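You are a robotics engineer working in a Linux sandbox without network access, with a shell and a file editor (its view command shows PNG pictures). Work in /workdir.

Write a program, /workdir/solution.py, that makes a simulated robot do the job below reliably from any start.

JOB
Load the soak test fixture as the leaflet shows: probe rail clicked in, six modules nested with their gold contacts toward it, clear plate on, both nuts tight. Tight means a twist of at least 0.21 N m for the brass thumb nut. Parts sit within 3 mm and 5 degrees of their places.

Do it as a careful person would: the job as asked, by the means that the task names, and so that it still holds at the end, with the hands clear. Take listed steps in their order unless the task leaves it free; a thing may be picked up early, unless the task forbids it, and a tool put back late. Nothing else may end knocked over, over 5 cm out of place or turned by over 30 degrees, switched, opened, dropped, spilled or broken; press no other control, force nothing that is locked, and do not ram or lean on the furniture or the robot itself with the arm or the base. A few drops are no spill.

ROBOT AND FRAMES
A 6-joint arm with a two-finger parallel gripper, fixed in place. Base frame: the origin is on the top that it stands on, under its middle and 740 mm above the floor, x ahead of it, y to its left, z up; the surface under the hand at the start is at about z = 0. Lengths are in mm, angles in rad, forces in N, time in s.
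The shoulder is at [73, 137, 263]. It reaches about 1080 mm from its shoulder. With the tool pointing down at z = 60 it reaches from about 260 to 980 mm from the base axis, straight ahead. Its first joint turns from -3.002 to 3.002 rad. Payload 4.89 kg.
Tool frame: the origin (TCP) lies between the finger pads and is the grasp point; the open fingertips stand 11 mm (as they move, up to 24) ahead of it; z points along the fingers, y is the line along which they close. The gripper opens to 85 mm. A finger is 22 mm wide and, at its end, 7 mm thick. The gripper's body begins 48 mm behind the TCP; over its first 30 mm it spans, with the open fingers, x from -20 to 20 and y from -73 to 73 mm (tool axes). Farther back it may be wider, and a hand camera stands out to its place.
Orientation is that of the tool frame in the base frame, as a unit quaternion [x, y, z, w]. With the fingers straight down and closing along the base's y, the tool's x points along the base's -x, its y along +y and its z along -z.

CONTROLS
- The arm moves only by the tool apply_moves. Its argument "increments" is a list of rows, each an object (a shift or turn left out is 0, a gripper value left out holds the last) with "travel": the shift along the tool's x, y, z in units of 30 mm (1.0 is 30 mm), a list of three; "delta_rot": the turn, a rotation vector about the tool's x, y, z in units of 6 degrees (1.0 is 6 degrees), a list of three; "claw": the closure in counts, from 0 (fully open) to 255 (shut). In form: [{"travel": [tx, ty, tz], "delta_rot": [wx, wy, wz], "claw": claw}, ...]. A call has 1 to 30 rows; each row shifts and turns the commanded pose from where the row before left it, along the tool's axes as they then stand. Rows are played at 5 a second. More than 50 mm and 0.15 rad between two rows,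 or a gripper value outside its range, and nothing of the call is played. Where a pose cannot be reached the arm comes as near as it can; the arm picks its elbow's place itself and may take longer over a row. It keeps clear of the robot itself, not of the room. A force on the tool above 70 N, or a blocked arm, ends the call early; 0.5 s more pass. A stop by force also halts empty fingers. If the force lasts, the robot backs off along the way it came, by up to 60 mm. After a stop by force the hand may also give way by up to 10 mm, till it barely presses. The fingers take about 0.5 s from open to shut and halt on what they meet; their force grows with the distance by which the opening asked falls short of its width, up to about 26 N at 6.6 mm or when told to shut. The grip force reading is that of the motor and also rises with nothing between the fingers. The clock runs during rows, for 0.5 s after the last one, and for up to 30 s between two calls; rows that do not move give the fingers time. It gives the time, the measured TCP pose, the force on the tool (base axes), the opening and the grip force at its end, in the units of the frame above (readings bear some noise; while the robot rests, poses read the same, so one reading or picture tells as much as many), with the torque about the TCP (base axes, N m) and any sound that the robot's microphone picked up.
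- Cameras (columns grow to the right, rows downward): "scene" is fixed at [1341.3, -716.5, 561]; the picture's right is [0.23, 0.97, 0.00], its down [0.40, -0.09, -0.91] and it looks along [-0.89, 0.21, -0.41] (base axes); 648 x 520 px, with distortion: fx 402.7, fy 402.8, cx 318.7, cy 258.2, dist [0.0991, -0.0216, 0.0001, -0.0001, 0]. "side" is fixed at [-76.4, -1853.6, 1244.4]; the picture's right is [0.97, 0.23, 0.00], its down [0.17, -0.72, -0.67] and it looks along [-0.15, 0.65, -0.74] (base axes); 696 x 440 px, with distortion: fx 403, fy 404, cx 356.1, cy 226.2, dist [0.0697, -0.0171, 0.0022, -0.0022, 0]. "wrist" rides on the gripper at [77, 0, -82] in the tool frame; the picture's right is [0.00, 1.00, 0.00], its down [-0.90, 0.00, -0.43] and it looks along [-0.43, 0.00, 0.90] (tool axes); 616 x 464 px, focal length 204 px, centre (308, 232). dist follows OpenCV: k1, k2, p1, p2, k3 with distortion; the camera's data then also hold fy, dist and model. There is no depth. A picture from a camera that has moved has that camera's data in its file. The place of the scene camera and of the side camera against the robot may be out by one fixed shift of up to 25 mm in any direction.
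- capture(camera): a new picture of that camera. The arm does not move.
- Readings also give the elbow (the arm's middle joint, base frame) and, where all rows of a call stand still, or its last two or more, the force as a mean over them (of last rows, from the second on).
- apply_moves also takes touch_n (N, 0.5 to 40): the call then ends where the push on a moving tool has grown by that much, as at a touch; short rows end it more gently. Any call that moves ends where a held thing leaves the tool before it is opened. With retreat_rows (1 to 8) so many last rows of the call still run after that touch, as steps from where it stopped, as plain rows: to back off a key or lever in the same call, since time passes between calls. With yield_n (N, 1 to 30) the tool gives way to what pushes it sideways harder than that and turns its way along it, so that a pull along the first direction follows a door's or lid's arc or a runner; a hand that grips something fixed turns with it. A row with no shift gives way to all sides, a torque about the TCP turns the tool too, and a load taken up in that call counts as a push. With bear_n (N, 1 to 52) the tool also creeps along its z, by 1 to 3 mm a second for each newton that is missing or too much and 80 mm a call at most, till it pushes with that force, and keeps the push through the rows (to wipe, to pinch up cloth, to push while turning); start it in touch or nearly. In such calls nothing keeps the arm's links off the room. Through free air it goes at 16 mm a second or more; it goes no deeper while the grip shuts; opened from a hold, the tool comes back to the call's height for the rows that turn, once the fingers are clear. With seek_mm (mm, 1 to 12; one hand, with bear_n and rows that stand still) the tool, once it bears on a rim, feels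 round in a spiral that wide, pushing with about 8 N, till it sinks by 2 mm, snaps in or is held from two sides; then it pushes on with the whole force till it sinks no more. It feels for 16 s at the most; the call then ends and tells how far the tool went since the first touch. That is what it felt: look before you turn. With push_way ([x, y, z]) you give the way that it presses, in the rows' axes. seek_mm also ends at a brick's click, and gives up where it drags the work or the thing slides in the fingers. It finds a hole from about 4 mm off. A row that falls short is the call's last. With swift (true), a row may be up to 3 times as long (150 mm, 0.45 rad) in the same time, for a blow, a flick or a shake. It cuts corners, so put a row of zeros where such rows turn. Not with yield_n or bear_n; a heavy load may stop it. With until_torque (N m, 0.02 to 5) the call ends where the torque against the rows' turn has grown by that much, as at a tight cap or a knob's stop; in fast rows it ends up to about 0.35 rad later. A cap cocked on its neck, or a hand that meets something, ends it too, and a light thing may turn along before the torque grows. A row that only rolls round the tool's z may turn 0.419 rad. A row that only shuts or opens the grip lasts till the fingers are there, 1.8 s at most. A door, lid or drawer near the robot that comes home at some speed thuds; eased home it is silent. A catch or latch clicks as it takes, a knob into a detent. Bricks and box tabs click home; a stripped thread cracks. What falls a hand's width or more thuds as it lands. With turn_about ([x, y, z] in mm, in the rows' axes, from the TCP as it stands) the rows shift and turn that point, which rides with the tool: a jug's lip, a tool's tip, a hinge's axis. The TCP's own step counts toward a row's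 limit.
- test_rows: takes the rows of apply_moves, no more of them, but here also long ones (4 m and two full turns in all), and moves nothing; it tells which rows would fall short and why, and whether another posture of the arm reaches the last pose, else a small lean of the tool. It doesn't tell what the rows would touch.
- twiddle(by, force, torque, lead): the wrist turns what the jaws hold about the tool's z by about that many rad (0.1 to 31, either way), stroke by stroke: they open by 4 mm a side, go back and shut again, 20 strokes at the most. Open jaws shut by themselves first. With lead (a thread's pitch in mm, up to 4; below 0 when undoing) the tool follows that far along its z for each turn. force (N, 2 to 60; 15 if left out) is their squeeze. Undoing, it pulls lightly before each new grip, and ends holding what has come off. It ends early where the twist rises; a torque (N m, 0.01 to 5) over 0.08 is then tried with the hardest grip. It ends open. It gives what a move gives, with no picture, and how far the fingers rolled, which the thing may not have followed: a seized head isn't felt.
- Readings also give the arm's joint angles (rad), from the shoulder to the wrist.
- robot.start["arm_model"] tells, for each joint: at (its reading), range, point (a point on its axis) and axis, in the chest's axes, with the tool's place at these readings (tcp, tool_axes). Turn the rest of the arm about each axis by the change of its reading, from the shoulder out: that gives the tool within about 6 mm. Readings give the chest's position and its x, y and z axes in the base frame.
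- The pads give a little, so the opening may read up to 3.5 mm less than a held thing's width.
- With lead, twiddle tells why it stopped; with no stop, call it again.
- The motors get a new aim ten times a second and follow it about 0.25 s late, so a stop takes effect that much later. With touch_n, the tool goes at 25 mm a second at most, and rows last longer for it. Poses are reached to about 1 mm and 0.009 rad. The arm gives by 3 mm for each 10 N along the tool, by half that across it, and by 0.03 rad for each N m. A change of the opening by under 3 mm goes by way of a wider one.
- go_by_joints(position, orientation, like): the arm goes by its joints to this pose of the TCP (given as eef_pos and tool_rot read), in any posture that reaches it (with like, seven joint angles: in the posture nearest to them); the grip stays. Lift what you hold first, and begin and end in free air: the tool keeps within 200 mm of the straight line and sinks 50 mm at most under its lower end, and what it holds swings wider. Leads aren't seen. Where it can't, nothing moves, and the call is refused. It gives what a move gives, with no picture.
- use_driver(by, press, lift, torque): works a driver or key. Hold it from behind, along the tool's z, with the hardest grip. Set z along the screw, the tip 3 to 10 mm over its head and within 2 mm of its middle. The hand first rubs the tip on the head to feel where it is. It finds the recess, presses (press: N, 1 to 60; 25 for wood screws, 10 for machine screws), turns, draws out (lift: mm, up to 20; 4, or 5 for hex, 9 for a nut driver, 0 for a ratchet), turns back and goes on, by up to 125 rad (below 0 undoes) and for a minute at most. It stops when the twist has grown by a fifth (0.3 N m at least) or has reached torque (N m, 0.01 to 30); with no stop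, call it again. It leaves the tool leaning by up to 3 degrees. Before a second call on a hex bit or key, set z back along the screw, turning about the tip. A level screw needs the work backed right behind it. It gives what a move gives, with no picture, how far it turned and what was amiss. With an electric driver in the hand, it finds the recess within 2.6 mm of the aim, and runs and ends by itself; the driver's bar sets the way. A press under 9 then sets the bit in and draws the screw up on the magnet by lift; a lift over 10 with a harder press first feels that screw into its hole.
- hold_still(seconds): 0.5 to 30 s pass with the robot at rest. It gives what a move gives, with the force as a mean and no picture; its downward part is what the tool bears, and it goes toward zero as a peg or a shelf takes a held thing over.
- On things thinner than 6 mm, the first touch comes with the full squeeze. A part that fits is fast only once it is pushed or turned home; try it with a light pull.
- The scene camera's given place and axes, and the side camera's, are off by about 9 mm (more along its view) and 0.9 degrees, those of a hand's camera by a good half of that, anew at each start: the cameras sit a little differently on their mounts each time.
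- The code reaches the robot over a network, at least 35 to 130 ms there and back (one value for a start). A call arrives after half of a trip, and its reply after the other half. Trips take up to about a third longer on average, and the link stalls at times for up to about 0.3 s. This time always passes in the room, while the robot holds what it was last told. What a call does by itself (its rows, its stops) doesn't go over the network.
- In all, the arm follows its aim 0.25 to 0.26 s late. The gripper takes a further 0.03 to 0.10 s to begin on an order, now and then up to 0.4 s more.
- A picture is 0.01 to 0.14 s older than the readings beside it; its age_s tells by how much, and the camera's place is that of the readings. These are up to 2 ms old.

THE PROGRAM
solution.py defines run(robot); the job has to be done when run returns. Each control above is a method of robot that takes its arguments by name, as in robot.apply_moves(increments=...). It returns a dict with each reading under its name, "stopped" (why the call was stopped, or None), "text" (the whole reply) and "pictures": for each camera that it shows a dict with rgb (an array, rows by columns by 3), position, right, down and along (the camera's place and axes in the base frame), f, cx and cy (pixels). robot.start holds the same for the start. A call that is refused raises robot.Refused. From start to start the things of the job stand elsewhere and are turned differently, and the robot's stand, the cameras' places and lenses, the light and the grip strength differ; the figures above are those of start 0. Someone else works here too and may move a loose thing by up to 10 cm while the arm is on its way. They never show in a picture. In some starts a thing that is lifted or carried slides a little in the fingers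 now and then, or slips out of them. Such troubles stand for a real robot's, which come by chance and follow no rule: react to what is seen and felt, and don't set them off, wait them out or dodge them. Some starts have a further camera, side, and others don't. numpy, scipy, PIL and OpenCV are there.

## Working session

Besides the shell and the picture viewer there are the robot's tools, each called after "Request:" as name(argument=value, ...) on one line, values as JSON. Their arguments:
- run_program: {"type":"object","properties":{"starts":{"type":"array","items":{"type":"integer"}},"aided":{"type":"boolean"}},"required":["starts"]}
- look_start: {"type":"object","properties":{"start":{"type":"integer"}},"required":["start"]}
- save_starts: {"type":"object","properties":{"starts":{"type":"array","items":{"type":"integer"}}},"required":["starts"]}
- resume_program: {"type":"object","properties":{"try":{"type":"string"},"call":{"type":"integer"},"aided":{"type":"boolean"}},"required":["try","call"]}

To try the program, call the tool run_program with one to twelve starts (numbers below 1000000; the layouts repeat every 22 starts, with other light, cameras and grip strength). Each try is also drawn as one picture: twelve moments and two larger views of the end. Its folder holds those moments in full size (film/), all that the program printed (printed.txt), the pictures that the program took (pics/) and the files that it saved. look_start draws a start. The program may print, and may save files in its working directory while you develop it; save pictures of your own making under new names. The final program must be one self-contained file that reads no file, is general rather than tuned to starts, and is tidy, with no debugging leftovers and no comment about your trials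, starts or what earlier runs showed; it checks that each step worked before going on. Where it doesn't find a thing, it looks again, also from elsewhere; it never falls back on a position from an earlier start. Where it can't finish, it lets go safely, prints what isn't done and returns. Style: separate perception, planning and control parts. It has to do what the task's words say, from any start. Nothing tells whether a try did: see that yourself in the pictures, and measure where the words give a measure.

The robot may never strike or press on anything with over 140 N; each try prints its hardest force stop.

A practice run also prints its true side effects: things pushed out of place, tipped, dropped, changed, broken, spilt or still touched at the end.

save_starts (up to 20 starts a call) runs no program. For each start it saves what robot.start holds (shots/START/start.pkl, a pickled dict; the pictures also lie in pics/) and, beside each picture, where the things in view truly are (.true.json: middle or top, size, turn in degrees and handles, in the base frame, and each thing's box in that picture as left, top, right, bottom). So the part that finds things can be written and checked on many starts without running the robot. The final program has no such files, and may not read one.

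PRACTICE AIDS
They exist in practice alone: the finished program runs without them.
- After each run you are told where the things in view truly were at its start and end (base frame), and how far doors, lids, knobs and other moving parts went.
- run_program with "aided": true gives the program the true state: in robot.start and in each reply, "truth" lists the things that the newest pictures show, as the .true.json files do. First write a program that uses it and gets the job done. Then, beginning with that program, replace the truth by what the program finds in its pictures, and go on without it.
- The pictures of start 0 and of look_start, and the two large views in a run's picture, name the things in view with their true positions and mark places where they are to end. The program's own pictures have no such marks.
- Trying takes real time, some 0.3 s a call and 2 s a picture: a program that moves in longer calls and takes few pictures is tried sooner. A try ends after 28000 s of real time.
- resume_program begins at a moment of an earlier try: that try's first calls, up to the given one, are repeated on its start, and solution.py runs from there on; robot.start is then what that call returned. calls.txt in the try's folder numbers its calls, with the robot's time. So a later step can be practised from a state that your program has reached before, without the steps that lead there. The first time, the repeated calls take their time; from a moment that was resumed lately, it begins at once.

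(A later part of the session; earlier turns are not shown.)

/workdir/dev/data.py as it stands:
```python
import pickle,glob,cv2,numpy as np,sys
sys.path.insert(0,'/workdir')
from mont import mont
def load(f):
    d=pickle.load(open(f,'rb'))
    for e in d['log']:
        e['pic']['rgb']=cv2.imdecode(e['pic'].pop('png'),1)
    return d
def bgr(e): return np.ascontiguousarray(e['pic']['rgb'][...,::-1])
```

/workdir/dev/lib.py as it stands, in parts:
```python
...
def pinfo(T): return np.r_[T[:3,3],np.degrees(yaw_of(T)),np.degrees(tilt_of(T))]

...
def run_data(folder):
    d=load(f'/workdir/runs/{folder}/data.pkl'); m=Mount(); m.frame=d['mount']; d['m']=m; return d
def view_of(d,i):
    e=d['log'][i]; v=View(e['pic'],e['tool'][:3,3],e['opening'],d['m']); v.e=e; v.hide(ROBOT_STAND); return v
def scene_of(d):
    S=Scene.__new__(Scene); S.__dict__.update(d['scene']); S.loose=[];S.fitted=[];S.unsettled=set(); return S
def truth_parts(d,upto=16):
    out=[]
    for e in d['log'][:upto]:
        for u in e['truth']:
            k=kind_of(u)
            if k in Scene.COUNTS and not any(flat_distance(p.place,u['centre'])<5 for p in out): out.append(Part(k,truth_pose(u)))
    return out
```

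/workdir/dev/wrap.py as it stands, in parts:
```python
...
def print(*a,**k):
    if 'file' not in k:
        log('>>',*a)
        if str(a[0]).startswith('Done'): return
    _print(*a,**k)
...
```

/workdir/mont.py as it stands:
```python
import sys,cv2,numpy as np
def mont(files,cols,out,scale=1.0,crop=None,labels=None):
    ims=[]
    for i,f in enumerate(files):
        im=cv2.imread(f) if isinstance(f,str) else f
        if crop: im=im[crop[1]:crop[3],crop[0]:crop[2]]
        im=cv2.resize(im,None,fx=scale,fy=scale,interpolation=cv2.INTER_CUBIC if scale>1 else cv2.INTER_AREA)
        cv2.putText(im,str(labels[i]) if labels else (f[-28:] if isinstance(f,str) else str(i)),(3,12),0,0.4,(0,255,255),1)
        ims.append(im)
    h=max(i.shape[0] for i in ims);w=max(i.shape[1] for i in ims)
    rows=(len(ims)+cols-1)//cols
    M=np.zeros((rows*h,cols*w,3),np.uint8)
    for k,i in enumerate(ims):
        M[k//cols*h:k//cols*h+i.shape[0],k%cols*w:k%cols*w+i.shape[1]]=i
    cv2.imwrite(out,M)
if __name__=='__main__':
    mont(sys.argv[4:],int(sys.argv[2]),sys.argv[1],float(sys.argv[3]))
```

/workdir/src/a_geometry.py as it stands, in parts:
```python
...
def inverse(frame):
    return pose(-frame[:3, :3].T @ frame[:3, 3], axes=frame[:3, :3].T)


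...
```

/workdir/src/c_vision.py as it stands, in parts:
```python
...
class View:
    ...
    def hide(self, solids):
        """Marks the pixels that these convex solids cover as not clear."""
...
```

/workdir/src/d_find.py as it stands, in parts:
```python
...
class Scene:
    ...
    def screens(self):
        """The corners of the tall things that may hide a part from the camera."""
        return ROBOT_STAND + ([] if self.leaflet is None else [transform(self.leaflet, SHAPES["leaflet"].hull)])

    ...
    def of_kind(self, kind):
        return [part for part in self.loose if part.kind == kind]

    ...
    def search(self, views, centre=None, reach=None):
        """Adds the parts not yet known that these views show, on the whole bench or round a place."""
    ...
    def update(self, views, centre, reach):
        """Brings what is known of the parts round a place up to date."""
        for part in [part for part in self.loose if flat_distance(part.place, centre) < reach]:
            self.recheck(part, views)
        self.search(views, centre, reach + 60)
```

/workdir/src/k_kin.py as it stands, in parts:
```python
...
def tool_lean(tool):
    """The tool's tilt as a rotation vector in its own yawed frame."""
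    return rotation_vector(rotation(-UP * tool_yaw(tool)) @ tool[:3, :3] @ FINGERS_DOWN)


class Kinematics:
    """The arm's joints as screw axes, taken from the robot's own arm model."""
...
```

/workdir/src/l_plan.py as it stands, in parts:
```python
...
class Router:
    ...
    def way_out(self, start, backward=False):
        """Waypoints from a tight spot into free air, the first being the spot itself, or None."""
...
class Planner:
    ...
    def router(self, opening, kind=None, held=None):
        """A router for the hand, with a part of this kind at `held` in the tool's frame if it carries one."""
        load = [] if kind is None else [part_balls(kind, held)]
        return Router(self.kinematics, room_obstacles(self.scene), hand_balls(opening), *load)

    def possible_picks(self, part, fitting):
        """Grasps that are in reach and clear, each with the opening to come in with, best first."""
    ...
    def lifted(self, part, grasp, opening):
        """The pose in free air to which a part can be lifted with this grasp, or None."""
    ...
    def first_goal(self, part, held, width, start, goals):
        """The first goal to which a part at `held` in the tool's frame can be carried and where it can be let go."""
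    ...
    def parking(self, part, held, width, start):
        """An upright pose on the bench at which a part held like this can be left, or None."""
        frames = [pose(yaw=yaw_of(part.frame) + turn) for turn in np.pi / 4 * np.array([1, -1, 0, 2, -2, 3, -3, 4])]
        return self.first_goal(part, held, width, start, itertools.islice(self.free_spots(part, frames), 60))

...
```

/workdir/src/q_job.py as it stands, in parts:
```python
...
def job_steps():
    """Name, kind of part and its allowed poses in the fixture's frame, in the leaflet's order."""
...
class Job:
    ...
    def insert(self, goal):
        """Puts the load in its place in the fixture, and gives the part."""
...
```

```bash
cd /workdir; cat src/q_job.py; cat dev/lib.py; cat dev/tp.py
```

```text
# =====================================================================================
# Control: the job
# =====================================================================================

SURVEY_HEIGHT = 460.0
VIEWING_DISTANCES = {"module": 180.0, "nut": 180.0, "rail": 250.0, "plate": 280.0}
SEATED_HEIGHTS = {"rail": DECK_Z, "module": NEST_FLOOR, "plate": 44.0, "nut": 58.0}
NUT_RUN = 7.0


class Unfinished(Exception):
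    """The job cannot be taken any further."""


def job_steps():
    """Name, kind of part and its allowed poses in the fixture's frame, in the leaflet's order."""
    def either_way(kind):
        return [pose(UP * SEATED_HEIGHTS[kind], yaw) for yaw in (0, np.pi)]

    nests = [pose((x, side * NEST_Y, NEST_FLOOR), np.pi * (side < 0)) for side in (-1, 1) for x in NEST_COLUMNS]
    studs = [[pose((side * POST_X, 0, SEATED_HEIGHTS["nut"] + NUT_RUN), yaw) for yaw in np.arange(12) * np.pi / 6]
             for side in (-1, 1)]
    return ([("probe rail", "rail", either_way("rail"))]
            + [(f"module {number}", "module", [nest]) for number, nest in enumerate(nests, 1)]
            + [("clear plate", "plate", either_way("plate"))]
            + [(f"thumb nut {number}", "nut", stud) for number, stud in enumerate(studs, 1)])


class Job:
    def __init__(self, robot):
        self.arm, self.mount = Arm(robot), Mount()
        self.scene = self.planner = None
        self.load = self.held = None

    # ---- getting about

    def router(self):
        return self.planner.router(self.arm.opening, self.load and self.load.kind, self.held)

    def leave(self):
        """Gets the hand into free air."""
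        way = self.router().way_out(self.arm.tool, backward=self.load is None)
        way = way[1:] if way else [shifted(self.arm.tool, UP * 40)]
        if np.linalg.norm(way[-1][:3, 3] - self.arm.tool[:3, 3]) > 4 and not self.arm.creep(way, force=14):
            raise Setback("the hand caught on something")

    def travel(self, goal, then=()):
        """Goes to a pose in free air if there is a way to it and on through further poses."""
        way = self.router().transit(self.arm.tool, goal, self.scene.fixture[:3, 3])
        if way is None or not self.arm.can_follow(way + list(then)):
            return False
        self.arm.follow(way)
        return True

    # ---- looking

    def look(self):
        view = View(self.arm.picture(), self.arm.tool[:3, 3], self.arm.opening, self.mount)
        view.hide(ROBOT_STAND if self.scene is None else self.scene.screens())
        return view

    def look_at(self, place, distance, count=2):
        """Views of a place from several sides."""
        self.leave()
        if self.arm.opening < FULLY_OPEN - 3:
            self.arm.open(FULLY_OPEN)
        views = []
        for _ in range(count):
            options = (tool for tool in self.router().viewpoints(self.arm.tool, place, distance)
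                       if all(abs(wrap(tool_yaw(tool) - tool_yaw(view.tool))) > 1.3 for view in views))
            if any(self.travel(tool) for tool in itertools.islice(options, 6)):
                views.append(self.look())
        return views

    def look_round(self):
        """Finds the fixture from high above, and gives the views taken."""
        arm, views = self.arm, []
        start = arm.tool[:3, 3] * [1, 1, 0]
        for rise, swing in ((0, 0), (60, 0.4), (60, -0.4), (100, 0.8), (100, -0.8)):
            arm.follow([shifted(arm.tool, UP * (SURVEY_HEIGHT + rise - arm.tool[2, 3]))])
            place = rotation(UP * swing) @ start + UP * (SURVEY_HEIGHT + rise)
            for turn in np.radians([-135, -45, 45, 135]):
                tool = tool_pose(place, arm.kinematics.azimuth(place) - 0.25 + turn)
                if arm.can_follow([tool]):
                    arm.follow([tool])
                    views.append(self.look())
            fixture = find_fixture(views[-8:], self.mount) if views else None
            if fixture is not None:
                return fixture, views
        raise Unfinished("the fixture was not found")

    def survey(self):
        """Finds the fixture and what stands round it, and measures how the camera sits on the hand."""
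        fixture, views = self.look_round()
        self.scene = scene = Scene(fixture, views)
        self.planner = Planner(self.arm.kinematics, scene)
        for view in views:
            view.hide(scene.screens())
        for distance, reaches in ((330, (4, 2.5, 1.5)), (210, (3, 2, 1.5, 1.5))):
            views += self.look_at(scene.fixture[:3, 3], distance, 4)
            scene.fixture = calibrate(scene.fixture, views, self.mount, reaches)
        for x in (-310, 310):
            views += self.look_at(transform(scene.fixture, (x, 0, 0)), 340)
        scene.tray = find_tray(views, scene.fixture, scene.bench)
        scene.search(views)

    def sweep(self, kind, distance):
        """Looks over the bench patch by patch, outward from the hand, till a part of this kind turns up."""
        scene = self.scene
        lines = [np.linspace(low, high, 2 * round((high - low) / distance) + 1)[1::2] for low, high in scene.bench.T]
        patches = list(transform(scene.fixture, box_corners(*lines, [0])))
        while patches and not scene.of_kind(kind):
            patches.sort(key=lambda patch: flat_distance(patch, self.arm.tool[:3, 3]))
            patch = patches.pop(0)
            views = self.look_at(patch, distance)
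            if views:
                scene.update(views, patch, 0.7 * distance)

    def inspect(self, part):
        """Measures a loose part and its neighbours from near; tells whether it is still there."""
        distance = VIEWING_DISTANCES[part.kind]
        views = self.look_at(part.place, distance)
        if not part.seen_best_in(views):
            self.scene.loose.remove(part)
        if views:
            self.scene.update(views, part.place, 0.75 * distance)
        return part in self.scene.loose

    # ---- handling

    def choose(self, kind, goals):
        """The next transfer toward getting a part of this kind to one of its goals."""
        scene, planner = self.scene, self.planner
        for distance in (330, 240):
            self.sweep(kind, distance)
        parts = sorted(scene.of_kind(kind),
                       key=lambda part: (len(part.failed_grasps), flat_distance(part.place, scene.fixture[:3, 3])))
        if not parts:
            raise Unfinished(f"no {kind} was found")
        part = next((part for part in parts[:-1] if planner.fitting(part, goals)), parts[-1])
        if not self.inspect(part):
            raise Setback(f"the {kind} is not where it was")
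        transfer = planner.fitting(part, goals) or planner.relocation(part)
        for other in sorted(scene.loose, key=lambda other: flat_distance(other.place, part.place))[1:3]:
            if transfer is None and flat_distance(other.place, part.place) < 130:
                transfer = planner.relocation(other)
        if transfer is None:
            part.failed_grasps.append(None)
            raise Setback(f"there is no way to take the {kind}")
        return transfer

    def pick(self, transfer):
        arm, part, grasp = self.arm, transfer.part, transfer.grasp
        part.failed_grasps.append(grasp)
        arm.open(transfer.opening)
        way = self.router().way_out(part.frame @ grasp.taking, backward=True)
        if way is None or not self.travel(way[-1], way[-2::-1]):
            raise Setback(f"the {part.kind} is out of reach")
        arm.settle(way[-1], 1.5)
        if has_moved(part, self.look()):
            raise Setback(f"the {part.kind} has been moved")
        if not arm.creep(way[-2::-1], force=6, step=4):
            raise Setback(f"the fingers met something near the {part.kind}")
        arm.settle(way[0], 0.8)
        if not arm.grip(grasp.width):
            arm.open(transfer.opening)
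            raise Setback(f"the fingers missed the {part.kind}")
        self.scene.loose.remove(part)
        self.load, self.held = part, grasp.held(arm.tool, part.frame)
        self.leave()

    def measure_load(self):
        self.held = held_pose(self.load.kind, self.held, self.look())

    def carry_over(self, goal):
        """Brings the load above a goal, and measures how it then lies in the fingers."""
        way = self.router().way_out(shifted(goal @ inverse(self.held), UP * HOVER_HEIGHTS[self.load.kind]))
        if way is None or not self.travel(way[-1], way[-2::-1]) or not self.arm.creep(way[-2::-1]):
            raise Setback(f"there is no way for the {self.load.kind}")
        self.measure_load()

    def release(self):
        """Lets the load go where it is, and gives the part."""
        part, part.frame = self.load, self.arm.tool @ self.held
        self.load = self.held = None
        self.arm.open(self.arm.opening + RELEASE_GAP)
        return part

    def set_down(self, goal):
        """Leaves the load on the bench."""
        self.carry_over(goal)
        self.arm.creep([shifted(goal @ inverse(self.held), UP * 8)], force=5, step=3)
        self.arm.push(-UP * 12, force=3)
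        part = self.release()
        self.scene.loose.append(Part(part.kind, self.scene.on_floor(pose(part.frame[:3, 3], yaw_of(part.frame)))))

    def seat(self, goal):
        """Lowers the load into its place; tells whether it went home."""
        arm, kind = self.arm, self.load.kind
        tool = goal @ inverse(self.held)
        if not arm.can_follow([shifted(tool, UP * HOVER_HEIGHTS[kind]), tool]) or self.planner.router(arm.opening).clearance(tool) < -1.5:
            return False
        poised = shifted(tool, UP * (ENTRY_HEIGHTS[kind] + 4))
        arm.creep([shifted(tool, UP * HOVER_HEIGHTS[kind]), poised], force=5, step=3)
        arm.settle(poised, 0.5, span=np.abs(SHAPES[kind].hull).max())
        arm.heard = ""
        arm.push(-UP * (ENTRY_HEIGHTS[kind] + 10), force=6)
        if arm.tool[2, 3] - tool[2, 3] > 3:
            arm.feel_in(6 if kind == "nut" else 12)
        if arm.tool[2, 3] - tool[2, 3] > (3 if kind == "nut" else 6):
            return False
        if kind == "rail":
            for force in (12, 20, 30):
                if "snap" not in arm.heard:
                    arm.push(-UP * 15, force, step=1)
            return "snap" in arm.heard
        return True

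    def tighten(self, goal):
        """Runs the nut in the fingers down its stud; tells whether it ended tight."""
        arm, part = self.arm, self.load
        self.load = self.held = None
        self.scene.fitted.append(part)
        part.frame = shifted(goal, -UP * NUT_RUN)
        tight = any(arm.screw_down(angle, NUT_PITCH) for angle in (30, 8, 4, 4, 4, 4, 4, 4, 4, 4, 4, 4))
        if tight:
            grip_height = SEATED_HEIGHTS["nut"] + 4 + fingertip_reach(GRIP_WIDTHS["nut"])
            arm.settle(tool_pose((*goal[:2, 3], grip_height), tool_yaw(arm.tool)), 1.0)
            tight = arm.screw_down(3, 0)
        arm.unwind()
        return tight

    def insert(self, goal):
        """Puts the load in its place in the fixture, and gives the part."""
        part = self.load
        self.carry_over(goal)
        for _ in range(3):
            if self.seat(goal):
                break
            self.arm.creep([shifted(self.arm.tool, UP * (HOVER_HEIGHTS[part.kind] + goal[2, 3] - (self.arm.tool @ self.held)[2, 3]))], force=25)
            self.measure_load()
        else:
            raise Setback(f"the {part.kind} did not go into its place")
        if part.kind == "nut":
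            if not self.tighten(goal):
                raise Unfinished("a nut did not get tight")
        else:
            self.release()
            self.scene.fitted.append(part)
            part.frame = goal
        return part

    def confirm(self, part):
        """Checks in pictures that a part sits in its place."""
        views = self.look_at(part.place, VIEWING_DISTANCES[part.kind])
        if not is_in_place(part, views):
            raise Unfinished(f"the {part.kind} does not sit in its place")

    def recover(self):
        """Ends a failed attempt with an empty hand in free air."""
        for _ in range(3):
            try:
                if self.load is not None and self.arm.held_width is None:
                    part, self.load, self.held = Part(self.load.kind, self.arm.tool @ self.held), None, None
                    self.scene.loose.append(Part(part.kind, self.scene.on_floor(pose(part.frame[:3, 3], yaw_of(part.frame)))))
                self.leave()
                if self.load is not None:
                    self.load.frame = self.arm.tool @ self.held
                    goal = self.planner.parking(self.load, self.held, self.arm.held_width, self.arm.tool)
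                    if goal is None:
                        break
                    self.set_down(goal)
                    self.leave()
                return
            except Setback:
                pass
        raise Unfinished("the hand could not be freed")

    def install(self, kind, goals):
        """Gets one part of this kind into the fixture, trying again after each setback."""
        goals = [self.scene.fixture @ goal for goal in goals]
        for _ in range(10):
            try:
                transfer = self.choose(kind, goals)
                self.pick(transfer)
                if transfer.final:
                    self.confirm(self.insert(transfer.goal))
                    return
                self.set_down(transfer.goal)
            except Setback as setback:
                print(f"Trying again: {setback}.")
                self.recover()
        raise Unfinished(f"the {kind} could not be put in")

    def stand_clear(self):
        """Lets go of what the hand holds and lifts it clear of the work."""
        with contextlib.suppress(Setback, Unfinished):
            if self.scene is not None:
                self.recover()
                self.look_at(self.scene.fixture[:3, 3], 330, 1)


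def run(robot):
    job, steps = Job(robot), job_steps()
    try:
        job.survey()
        while steps:
            name, kind, goals = steps[0]
            job.install(kind, goals)
            print(f"Done: {name}.")
            steps.pop(0)
    except (Unfinished, Setback, robot.Refused) as reason:
        print(f"Stopped: {reason}. Not done: {', '.join(name for name, _, _ in steps)}.")
    job.stand_clear()
import sys,time,glob; sys.path.insert(0,'/workdir/dev'); sys.path.insert(0,'/workdir')
import numpy as np
np.set_printoptions(suppress=True,linewidth=200,precision=2)
for _f in sorted(glob.glob('/workdir/src/*.py')): exec(compile(open(_f).read(),_f,'exec'))
from data import load,bgr
from mont import mont
def views_of(d,mount):
    out=[]
    for e in d['log']:
        v=View(e['pic'],e['tool'][:3,3],e['opening'],mount); v.e=e; v.hide([box_corners(*b) for b in BOXES['robot']]); out.append(v)
    return out
def overlay(v,shape,frame,zoom=3,margin=12,rel=None):
    rel=inverse(v.camera)@frame if rel is None else rel
    w=v.window(shape,rel,margin)
    if w is None: return np.zeros((50,50,3),np.uint8)
    P,_=v.render(shape,rel,w,zoom)
    im=cv2.resize(crop(v.rgb,w),None,fx=zoom,fy=zoom,interpolation=cv2.INTER_CUBIC).clip(0,255).astype(np.uint8)[...,::-1].copy()
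    e=np.zeros(P.shape,bool); e[1:]|=P[1:]!=P[:-1]; e[:,1:]|=P[:,1:]!=P[:,:-1]
    im[e]=(im[e]*.4+np.array([0,255,0])*.6); return im
def mountinfo(m):
    e=inverse(CAMERA_ON_TOOL)@m.frame; return np.r_[e[:3,3],np.degrees(rotation_vector(e))]
def pinfo(T): return np.r_[T[:3,3],np.degrees(yaw_of(T)),np.degrees(tilt_of(T))]

def chart_image(c): return (np.dstack([c.maps['bench']*.6+c.maps['white'],c.maps['white']+c.maps['gold']+.4*(c.maps['plain']-c.maps['white']),c.maps['tray']*.5+c.maps['gold']+c.maps['red']+c.maps['white']]).clip(0,1)*255*c.seen[...,None]).astype(np.uint8)[::-1].copy()
def truth_pose(t): return pose((*t['centre'][:2],t['foot_top_z'][0]),np.radians(t['yaw']))
def kind_of(t): return [k for k in ('module','rail','plate','nut','tray','leaflet') if k in t['name']][0]
def run_data(folder):
    d=load(f'/workdir/runs/{folder}/data.pkl'); m=Mount(); m.frame=d['mount']; d['m']=m; return d
def view_of(d,i):
    e=d['log'][i]; v=View(e['pic'],e['tool'][:3,3],e['opening'],d['m']); v.e=e; v.hide(ROBOT_STAND); return v
def scene_of(d):
    S=Scene.__new__(Scene); S.__dict__.update(d['scene']); S.loose=[];S.fitted=[];S.unsettled=set(); return S
def truth_parts(d,upto=16):
    out=[]
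    for e in d['log'][:upto]:
        for u in e['truth']:
            k=kind_of(u)
            if k in Scene.COUNTS and not any(flat_distance(p.place,u['centre'])<5 for p in out): out.append(Part(k,truth_pose(u)))
    return out
from lib import *
import pickle
# offline planner test from truth
for f in sorted(glob.glob('/workdir/runs/01[45]_start*/data.pkl'))[int(sys.argv[1])::2]:
    st=int(f.split('/')[-2].split('start')[1]); c=f'/workdir/tmp/scene{st}.pkl'
    try: d,S=pickle.load(open(c,'rb'))
    except Exception:
        d=load(f); m=Mount(); V=views_of(d,m); H=[v for v in V if v.e['tag']=='high']
        F=find_fixture(H,m); S=Scene(F,H); d.pop('log'); pickle.dump((d,S),open(c,'wb'))
    K=Kinematics(d['start']); P=Planner(K,S)
    S.loose=[Part(kind_of(u),truth_pose(u)) for u in d['truth'] if kind_of(u) in S.COUNTS]
    S.tray=([truth_pose(u) for u in d['truth'] if kind_of(u)=='tray']+[None])[0]
    out=[];t0=time.time()
    for name,kind,goals in job_steps():
        goals=[S.fixture@g for g in goals]
        for k in range(3):
            parts=sorted(S.of_kind(kind),key=lambda p:flat_distance(p.place,S.fixture[:3,3]))
            if not parts: out.append('none'); break
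            part=next((p for p in parts[:-1] if P.fitting(p,goals)),parts[-1])
            T=P.fitting(part,goals) or P.relocation(part)
            if T is None: out.append(f'FAIL {kind}{part.place.round()}'); S.loose.remove(part); break
            g=T.grasp; S.loose.remove(part); R=P.router(g.width,kind,inverse(g.holding))
            a=R.way_out(part.frame@g.taking); b=R.way_out(shifted(T.goal@g.holding,UP*HOVER_HEIGHTS[kind])); w=R.transit(a[-1],b[-1],S.fixture[:3,3])
            out.append(f"{kind[0]}{'' if T.final else '!reloc'}:{np.degrees(tilt_of(g.taking[:3,:3]@FINGERS_DOWN)):.0f}/{T.opening-g.width:.0f}/{len(a)}{len(b)}{len(w) if w else 'NOROUTE'}")
            part.frame=T.goal
            if T.final: S.fitted.append(part); break
            S.loose.append(part)
    print(st%22,f'{time.time()-t0:.0f}s',' '.join(out),flush=True)
```

```bash
cd /workdir; ls runs | tail -20; cat runs/023_start0/log.txt | head -120 | cut -c1-220
```

```text
015_start31
015_start32
015_start33
015_start34
016_start4
017_start4
018_start4
019_start4
020_start4
021_start2
021_start4
022_start4
023_start0
023_start1
023_start10
023_start11
023_start15
023_start19
023_start3
023_start7
[79|16] fixture [ 491.5 -173.1    0.   135.     0. ] mount [ 3.9  0.3 -9.  -0.5 -0.3 -0.1] bench [-610. -406.  596.  386.] leaflet [648.2 -24.1   0.  135.8   0. ] tray [355.8  94.2   0.  144.3   0. ]
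[79|16] found p[ 541. -413.] r[ 729. -303.] n[579. -28.] n[ 381. -299.] m[ 659. -144.] m[212. -62.] m[ 247. -170.] m[ 325. -193.] m[373. 105.] m[ 370. -232.]
[95|18] CHOOSE rail [ 729.2 -302.7    0.   161.8    0. ] final lean [0. 0.] open 44.0  TRUTH d[0.2 0.3 0.1] dyaw -0.2 tilt 0
[101|19]   hover shows 1.00 sup 0.94 [ 0.1  0.1 -0. ] 
[108|19]   grip 23.9 25.8 F [-0.3 -0.1  0.5] 
[118|20]   held change [ 0.   0.  -0.4] [0.  0.1 0. ] o 23.9  TRUTH d[ 0.7 -0.5  0.2] dyaw 0.2 tilt 0
[126|20]   push 6 went -15.6 True F [0.  0.1 0.1]
[128|20]    ! the force on the tool changed by as much as was  snap  [513.4, -195.3, 50.6] 23.9  
[128|20]   push 12 went -1.1 True F [0.1 4.5 0.8]
[128|20]   seat True [-0.3  0.2  0.6 -0.1 -0.3 -0.1]
[138|22]   confirm True sup 0.94 [ 0.2 -0.1  0.8  0.  -0.1 -0. ] goal  TRUTH d[ 0.5 -0.1  0. ] dyaw 0.0 tilt 0
[138|22] >> Done: probe rail.
[145|24] CHOOSE module [ 369.8 -232.3    0.   -58.5    0. ] final lean [0. 0.] open 44.0  TRUTH d[-0.3 -0.3  0. ] dyaw 0.5 tilt 0
[156|25]   hover shows 1.00 sup 0.61 [-0.3  0.1 -0.7] 
[163|25]   grip 24.9 26.3 F [-0.2  0.1  0.5] 
[170|26]   held change [ 0.1 -0.  -0.7] [ 0.  -0.2 -0. ] o 24.9  TRUTH d[ 0.2 -0.5  1.2] dyaw 0.2 tilt 0
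[179|26]   push 6 went -13.8 True F [ 0.5  1.2 -0.5]
[179|26]   seat True [ 0.5 -0.2  0.7 -0.  -0.1 -0.3]
[189|28]   confirm True sup 0.67 [ 0.2 -0.1  0.5 -0.1 -0.6 -1. ] goal  TRUTH d[-0.1  0.5 -0. ] dyaw 0.0 tilt 0
[189|28] >> Done: module 1.
[195|30] CHOOSE module [ 324.9 -192.4    0.   152.4    0. ] final lean [0. 0.] open 44.0  TRUTH d[-0.1 -0.3  0. ] dyaw 0.4 tilt 0
[199|31]   hover shows 1.00 sup 0.60 [-0.1  0.2  0.1] 
[206|31]   grip 0.2 21.2 F [ 0.2 -0.1  0.1] BAD
[207|31] >> Trying again: the fingers missed the module.
[218|33] CHOOSE module [ 658.7 -144.2    0.   148.2    0. ] final lean [0. 0.] open 44.0  TRUTH d[-0.2 -0.1  0. ] dyaw 0.2 tilt 0
[224|34]   hover shows 1.00 sup 0.64 [ 0.2 -0.1 -0.1] 
[230|34]   grip 25.2 25.6 F [-0.1  0.   0.5] 
[244|35]   held change [-0.4  0.   0.1] [-0.  -0.4  0. ] o 25.2  TRUTH d[ 0.2 -0.4  0.3] dyaw -1.0 tilt 0
[250|35]   push 6 went -15.5 True F [ 0.  -0.1  0.7]
[250|35]   seat True [-0.8 -0.3  0.4 -0.3  0.3 -0.4]
[265|37]   confirm True sup 0.68 [ 0.4  0.2  0.5  0.9 -1.5  0.7] goal  TRUTH d[ 0.5 -0.1 -0. ] dyaw 0.0 tilt 0
[265|37] >> Done: module 2.
[278|39] CHOOSE module [ 247.3 -170.4    0.   -38.6    0. ] final lean [ 0. 45.] open 44.0  TRUTH d[ 0.2 -0.5  0. ] dyaw 0.4 tilt 0
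[286|40]   hover shows 1.00 sup 0.78 [-0.1  0.6  0.5] 
[293|40]   grip 24.8 26.0 F [0.1 0.  0.2] 
[304|41]   held change [-0.1  0.  -0.4] [-0.   1.1  0. ] o 24.8  TRUTH d[-0.   0.3  0.7] dyaw -0.2 tilt 0
[312|41]   push 6 went -9.1 True F [ 0.8 -1.2  0.5]
[314|41]    ! it sank and bears again, or is held from two sid   [496.3, -82.9, 52.0] 24.8 [1.2, -0.5, -5.6] 
[315|41]   seek went [ 1.3 -0.7 -5.5] F [0.2 0.1 0.7]
[315|41]   seat True [-0.3 -0.3  0.2 -0.6 -0.1 -0. ]
[327|43]   confirm True sup 0.65 [-0.2 -0.5  0.9 -0.4 -0.8 -0.3] goal  TRUTH d[ 0.  -0.7 -0. ] dyaw 0.0 tilt 0
[327|43] >> Done: module 3.
[334|45] CHOOSE module [ 288.  -238.3    0.   153.     0. ] final lean [0. 0.] open 44.0  TRUTH d[ 0.  -0.2  0. ] dyaw 1.0 tilt 0
[338|46]   hover shows 1.00 sup 0.62 [-0.   0.2 -0.7] 
[344|46]   grip 24.8 25.8 F [-0.1 -0.1  0.5] 
[352|47]   held change [-0.2 -0.  -0.4] [-0.  -0.4 -0. ] o 24.8  TRUTH d[-0.5 -0.2  0.1] dyaw -0.2 tilt 0
[362|47]   push 6 went -15.3 True F [ 0.2 -0.3 -0.7]
[362|47]   seat True [ 0.6  1.   0.5  0.1 -0.3  0.2]
[372|49]   confirm True sup 0.61 [ 0.3  0.5  0.8 -0.4  0.5  0.5] goal  TRUTH d[ 1.   0.5 -0. ] dyaw 0.0 tilt 0
[372|49] >> Done: module 4.
[372|49] >> Trying again: the module is not where it was.
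[380|51] CHOOSE module [373.2 104.9   4.   35.4   0. ] final lean [0. 0.] open 44.0  TRUTH d[ 0.2 -0.2  0. ] dyaw 0.4 tilt 0
[388|52]   hover shows 1.00 sup 0.70 [-0.1 -0.3 -1.1] 
[394|52]   grip 24.7 25.5 F [0.1 0.  0.3] 
[405|53]   held change [-0.4  0.  -0.5] [ 0.   0.3 -0. ] o 24.7  TRUTH d[ 0.3 -0.1  0.2] dyaw 0.4 tilt 0
[415|53]   push 6 went -14.3 True F [0.7 0.7 0.4]
[415|53]   seat True [-0.7  0.2  0.5  0.1  0.2 -0.1]
[424|55]   confirm True sup 0.65 [ 0.8  0.1  0.8 -0.2 -2.   0.6] goal  TRUTH d[-0.5  0.9 -0. ] dyaw 0.0 tilt 0
[424|55] >> Done: module 5.
[424|55] >> Trying again: the module is not where it was.
[438|59] >> Trying again: the module is not where it was.
[451|61] >> Trying again: the module is not where it was.
[459|63] >> Trying again: the module is not where it was.
[466|65] >> Trying again: the module is not where it was.
[474|67] >> Trying again: the module is not where it was.
[487|69] >> Trying again: the module is not where it was.
[494|71] >> Trying again: the module is not where it was.
[502|73] >> Trying again: the module is not where it was.
[511|75] >> Trying again: the module is not where it was.
[511|75] >> Stopped: the module could not be put in. Not done: module 6, clear plate, thumb nut 1, thumb nut 2.
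[525|76] cpu 83.973009144
```

```bash
cd /workdir; cat runs/023_start19/log.txt | cut -c1-220; cat > tmp/d19.py <<'E'
import sys; sys.path.insert(0,'/workdir/dev')
from lib import *
d=run_data('023_start19'); S=scene_of(d); S.loose=truth_parts(d)
for p in S.loose: print(p.kind,pinfo(p.frame))
K=Kinematics(d['start']); P=Planner(K,S)
part=S.of_kind('rail')[0]
goals=[S.fixture@g for g in job_steps()[0][2]]
for fit in (True,False):
  for g,o in P.possible_picks(part,fit):
    t0=time.time();tool=part.frame@g.taking
    a=P.router(o).way_out(tool,backward=True)
    s=P.lifted(part,g,o)
    r=None if s is None else (P.first_goal(part,inverse(g.holding),g.width,s,goals) if fit else P.parking(part,inverse(g.holding),g.width,s))
    print(fit,tool[:3,3],np.degrees(tool_lean(tool)),o,a and len(a),None if s is None else s[:3,3],None if r is None else pinfo(r),f'{time.time()-t0:.1f}')
E
python tmp/d19.py
```

```text
[59|12]    cannot follow to [224.8 -24.2 244.8]
[59|12]    cannot follow to [226.  -32.9 244.8]
[59|12]    cannot follow to [222.8 -41.1 244.8]
[63|13]    cannot follow to [224.8 -24.3 244.8]
[63|13]    cannot follow to [226.  -33.  244.8]
[63|13]    cannot follow to [222.7 -41.1 244.8]
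[74|16] fixture [ 427.8 -250.8    0.   -45.2    0. ] mount [-3.   5.1  9.6  0.1 -0.3  0.2] bench [-712. -406.  608.  458.] leaflet [ 226.1 -348.4    0.   -44.2    0. ] tray [ 590.3 -491.     0.   135.     0. ]
[74|16] found p[330.  35.] r[212. -89.] n[ 282. -286.] n[ 550. -215.] m[ 767. -576.] m[ 608. -175.] m[ 407. -567.] m[ 322. -335.] m[ 636. -250.] m[ 702. -357.]
[90|18] >> Trying again: there is no way to take the rail.
[118|20] >> Trying again: there is no way to take the rail.
[143|22] >> Trying again: there is no way to take the rail.
[173|24] >> Trying again: there is no way to take the rail.
[200|26] >> Trying again: there is no way to take the rail.
[235|28] >> Trying again: there is no way to take the rail.
[270|30] >> Trying again: there is no way to take the rail.
[305|32] >> Trying again: there is no way to take the rail.
[339|34] >> Trying again: there is no way to take the rail.
[372|36] >> Trying again: there is no way to take the rail.
[372|36] >> Stopped: the rail could not be put in. Not done: probe rail, module 1, module 2, module 3, module 4, module 5, module 6, clear plate, thumb nut 1, thumb nut 2.
[401|37] cpu 295.713834166
module [ 407. -566.    0.  179.    0.]
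module [ 767. -575.    0.  133.    0.]
module [ 607. -175.    0.  163.    0.]
module [ 322. -335.    0.  -58.    0.]
module [ 635. -250.    0.   40.    0.]
module [ 701. -357.    0.  112.    0.]
plate [330.  34.   0. 167.   0.]
rail [213. -90.   0. 127.   0.]
nut [ 283. -286.    0.  111.    0.]
nut [ 549. -215.    0.  -70.    0.]
True [ 238.24 -123.49   38.17] [ 0. 30. -0.] 44.0 3 [ 268.01 -119.83  108.17] [ 427.75 -250.76   14.    134.84    0.  ] 0.4
True [ 238.24 -123.49   38.17] [ -0. -30.   0.] 44.0 3 None None 2.0
True [ 241.21 -127.44   36.65] [ 0. 45. -0.] 44.0 3 [ 270.99 -123.78  106.65] [ 427.75 -250.76   14.    134.84    0.  ] 0.6
True [205.1  -79.52  36.65] [ 0. 45. -0.] 44.0 3 [234.88 -75.86 106.65] [ 427.75 -250.76   14.    134.84    0.  ] 0.5
True [ 243.49 -130.47   33.46] [-0. 60. -0.] 44.0 2 None None 2.4
True [207.38 -82.55  33.46] [-0. 60. -0.] 44.0 3 [237.16 -78.89 103.46] [ 427.75 -250.76   14.    134.84    0.  ] 0.5
False [ 238.24 -123.49   38.17] [ 0. 30. -0.] 44.0 3 [ 268.01 -119.83  108.17] [528.7  -62.96   0.    82.     0.  ] 1.0
False [ 238.24 -123.49   38.17] [ -0. -30.   0.] 44.0 3 None None 1.9
False [ 241.21 -127.44   36.65] [ 0. 45. -0.] 44.0 3 [ 270.99 -123.78  106.65] [528.7  -62.96   0.    82.     0.  ] 0.8
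False [205.1  -79.52  36.65] [ 0. 45. -0.] 44.0 3 [234.88 -75.86 106.65] [528.7  -62.96   0.    82.     0.  ] 0.9
False [ 243.49 -130.47   33.46] [-0. 60. -0.] 44.0 2 None None 2.2
False [207.38 -82.55  33.46] [-0. 60. -0.] 44.0 3 [237.16 -78.89 103.46] [528.7  -62.96   0.    82.     0.  ] 1.0
False [ 241.84 -120.77   38.55] [-13.19  29.5   -0.  ] 50.16 3 [ 271.78 -118.89  145.87] [528.7  -62.96   0.    82.     0.  ] 0.8
False [ 234.63 -126.2    38.55] [13.19 29.5   0.  ] 50.16 3 [ 264.14 -120.79  109.87] [528.7  -62.96   0.    82.     0.  ] 1.0
False [ 234.63 -126.2    38.55] [-13.19 -29.5   -0.  ] 50.16 3 [ 264.14 -120.79  109.87] [528.7  -62.96   0.    82.     0.  ] 4.8
False [ 244.15 -125.22   37.13] [-13.98  44.21  -0.  ] 50.16 3 [ 274.14 -124.3   144.39] [528.7  -62.96   0.    82.     0.  ] 0.6
False [ 238.27 -129.65   37.13] [13.98 44.21 -0.  ] 50.16 3 None None 2.1
False [202.16 -81.74  37.13] [13.98 44.21 -0.  ] 50.16 3 None None 2.3
```

```bash
cd /workdir; cat > tmp/d19.py <<'E'
import sys; sys.path.insert(0,'/workdir/dev')
from lib import *
d=run_data('023_start19'); S=scene_of(d)
V=[view_of(d,i) for i in range(18)]
for v in V: v.hide(S.screens())
S.search(V[:16])
for p in S.loose: print(p.kind,pinfo(p.frame))
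part=S.of_kind('rail')[0]
S.update(V[16:18],part.place,0.75*250)
print()
for p in S.loose: print(p.kind,pinfo(p.frame))
K=Kinematics(d['start']); P=Planner(K,S)
goals=[S.fixture@g for g in job_steps()[0][2]]
for fit in (True,):
  for g,o in P.possible_picks(part,fit):
    t0=time.time();tool=part.frame@g.taking
    a=P.router(o).way_out(tool,backward=True)
    s=P.lifted(part,g,o)
    r=None if s is None else (P.first_goal(part,inverse(g.holding),g.width,s,goals) if fit else P.parking(part,inverse(g.holding),g.width,s))
    print(fit,tool[:3,3],np.degrees(tool_lean(tool)),o,a and len(a),None if s is None else s[:3,3],None if r is None else pinfo(r),f'{time.time()-t0:.1f}')
E
python tmp/d19.py
```

```text
plate [330.13  34.58   0.   166.77   0.  ]
rail [212.36 -89.13   0.   126.74   0.  ]
nut [ 281.89 -286.12    0.     -2.16    0.  ]
nut [ 550.12 -214.52    0.      4.83    0.  ]
module [ 766.77 -575.84    0.    132.98    0.  ]
module [ 607.9  -174.73    0.    162.61    0.  ]
module [ 406.65 -566.93    0.   -179.85    0.  ]
module [ 321.83 -335.08    0.    -57.64    0.  ]
module [ 635.59 -249.94    0.     39.97    0.  ]
module [ 701.8  -356.79    0.    107.78    0.  ]

plate [330.46  34.1    0.   166.85   0.  ]
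rail [213.25 -89.61   0.   126.54   0.  ]
nut [ 281.89 -286.12    0.     -2.16    0.  ]
nut [ 550.12 -214.52    0.      4.83    0.  ]
module [ 766.77 -575.84    0.    132.98    0.  ]
module [ 607.9  -174.73    0.    162.61    0.  ]
module [ 406.65 -566.93    0.   -179.85    0.  ]
module [ 321.83 -335.08    0.    -57.64    0.  ]
module [ 635.59 -249.94    0.     39.97    0.  ]
module [ 701.8  -356.79    0.    107.78    0.  ]
rail [151.81  -6.67   0.   126.51   0.  ]
True [ 238.21 -123.3    38.17] [ 0. 30. -0.] 44.0 3 None None 1.4
True [ 238.21 -123.3    38.17] [ -0. -30.  -0.] 44.0 3 None None 1.4
True [ 241.16 -127.27   36.65] [-0. 45. -0.] 44.0 3 None None 1.5
True [ 243.41 -130.32   33.46] [ 0. 60. -0.] 44.0 2 None None 1.5
```

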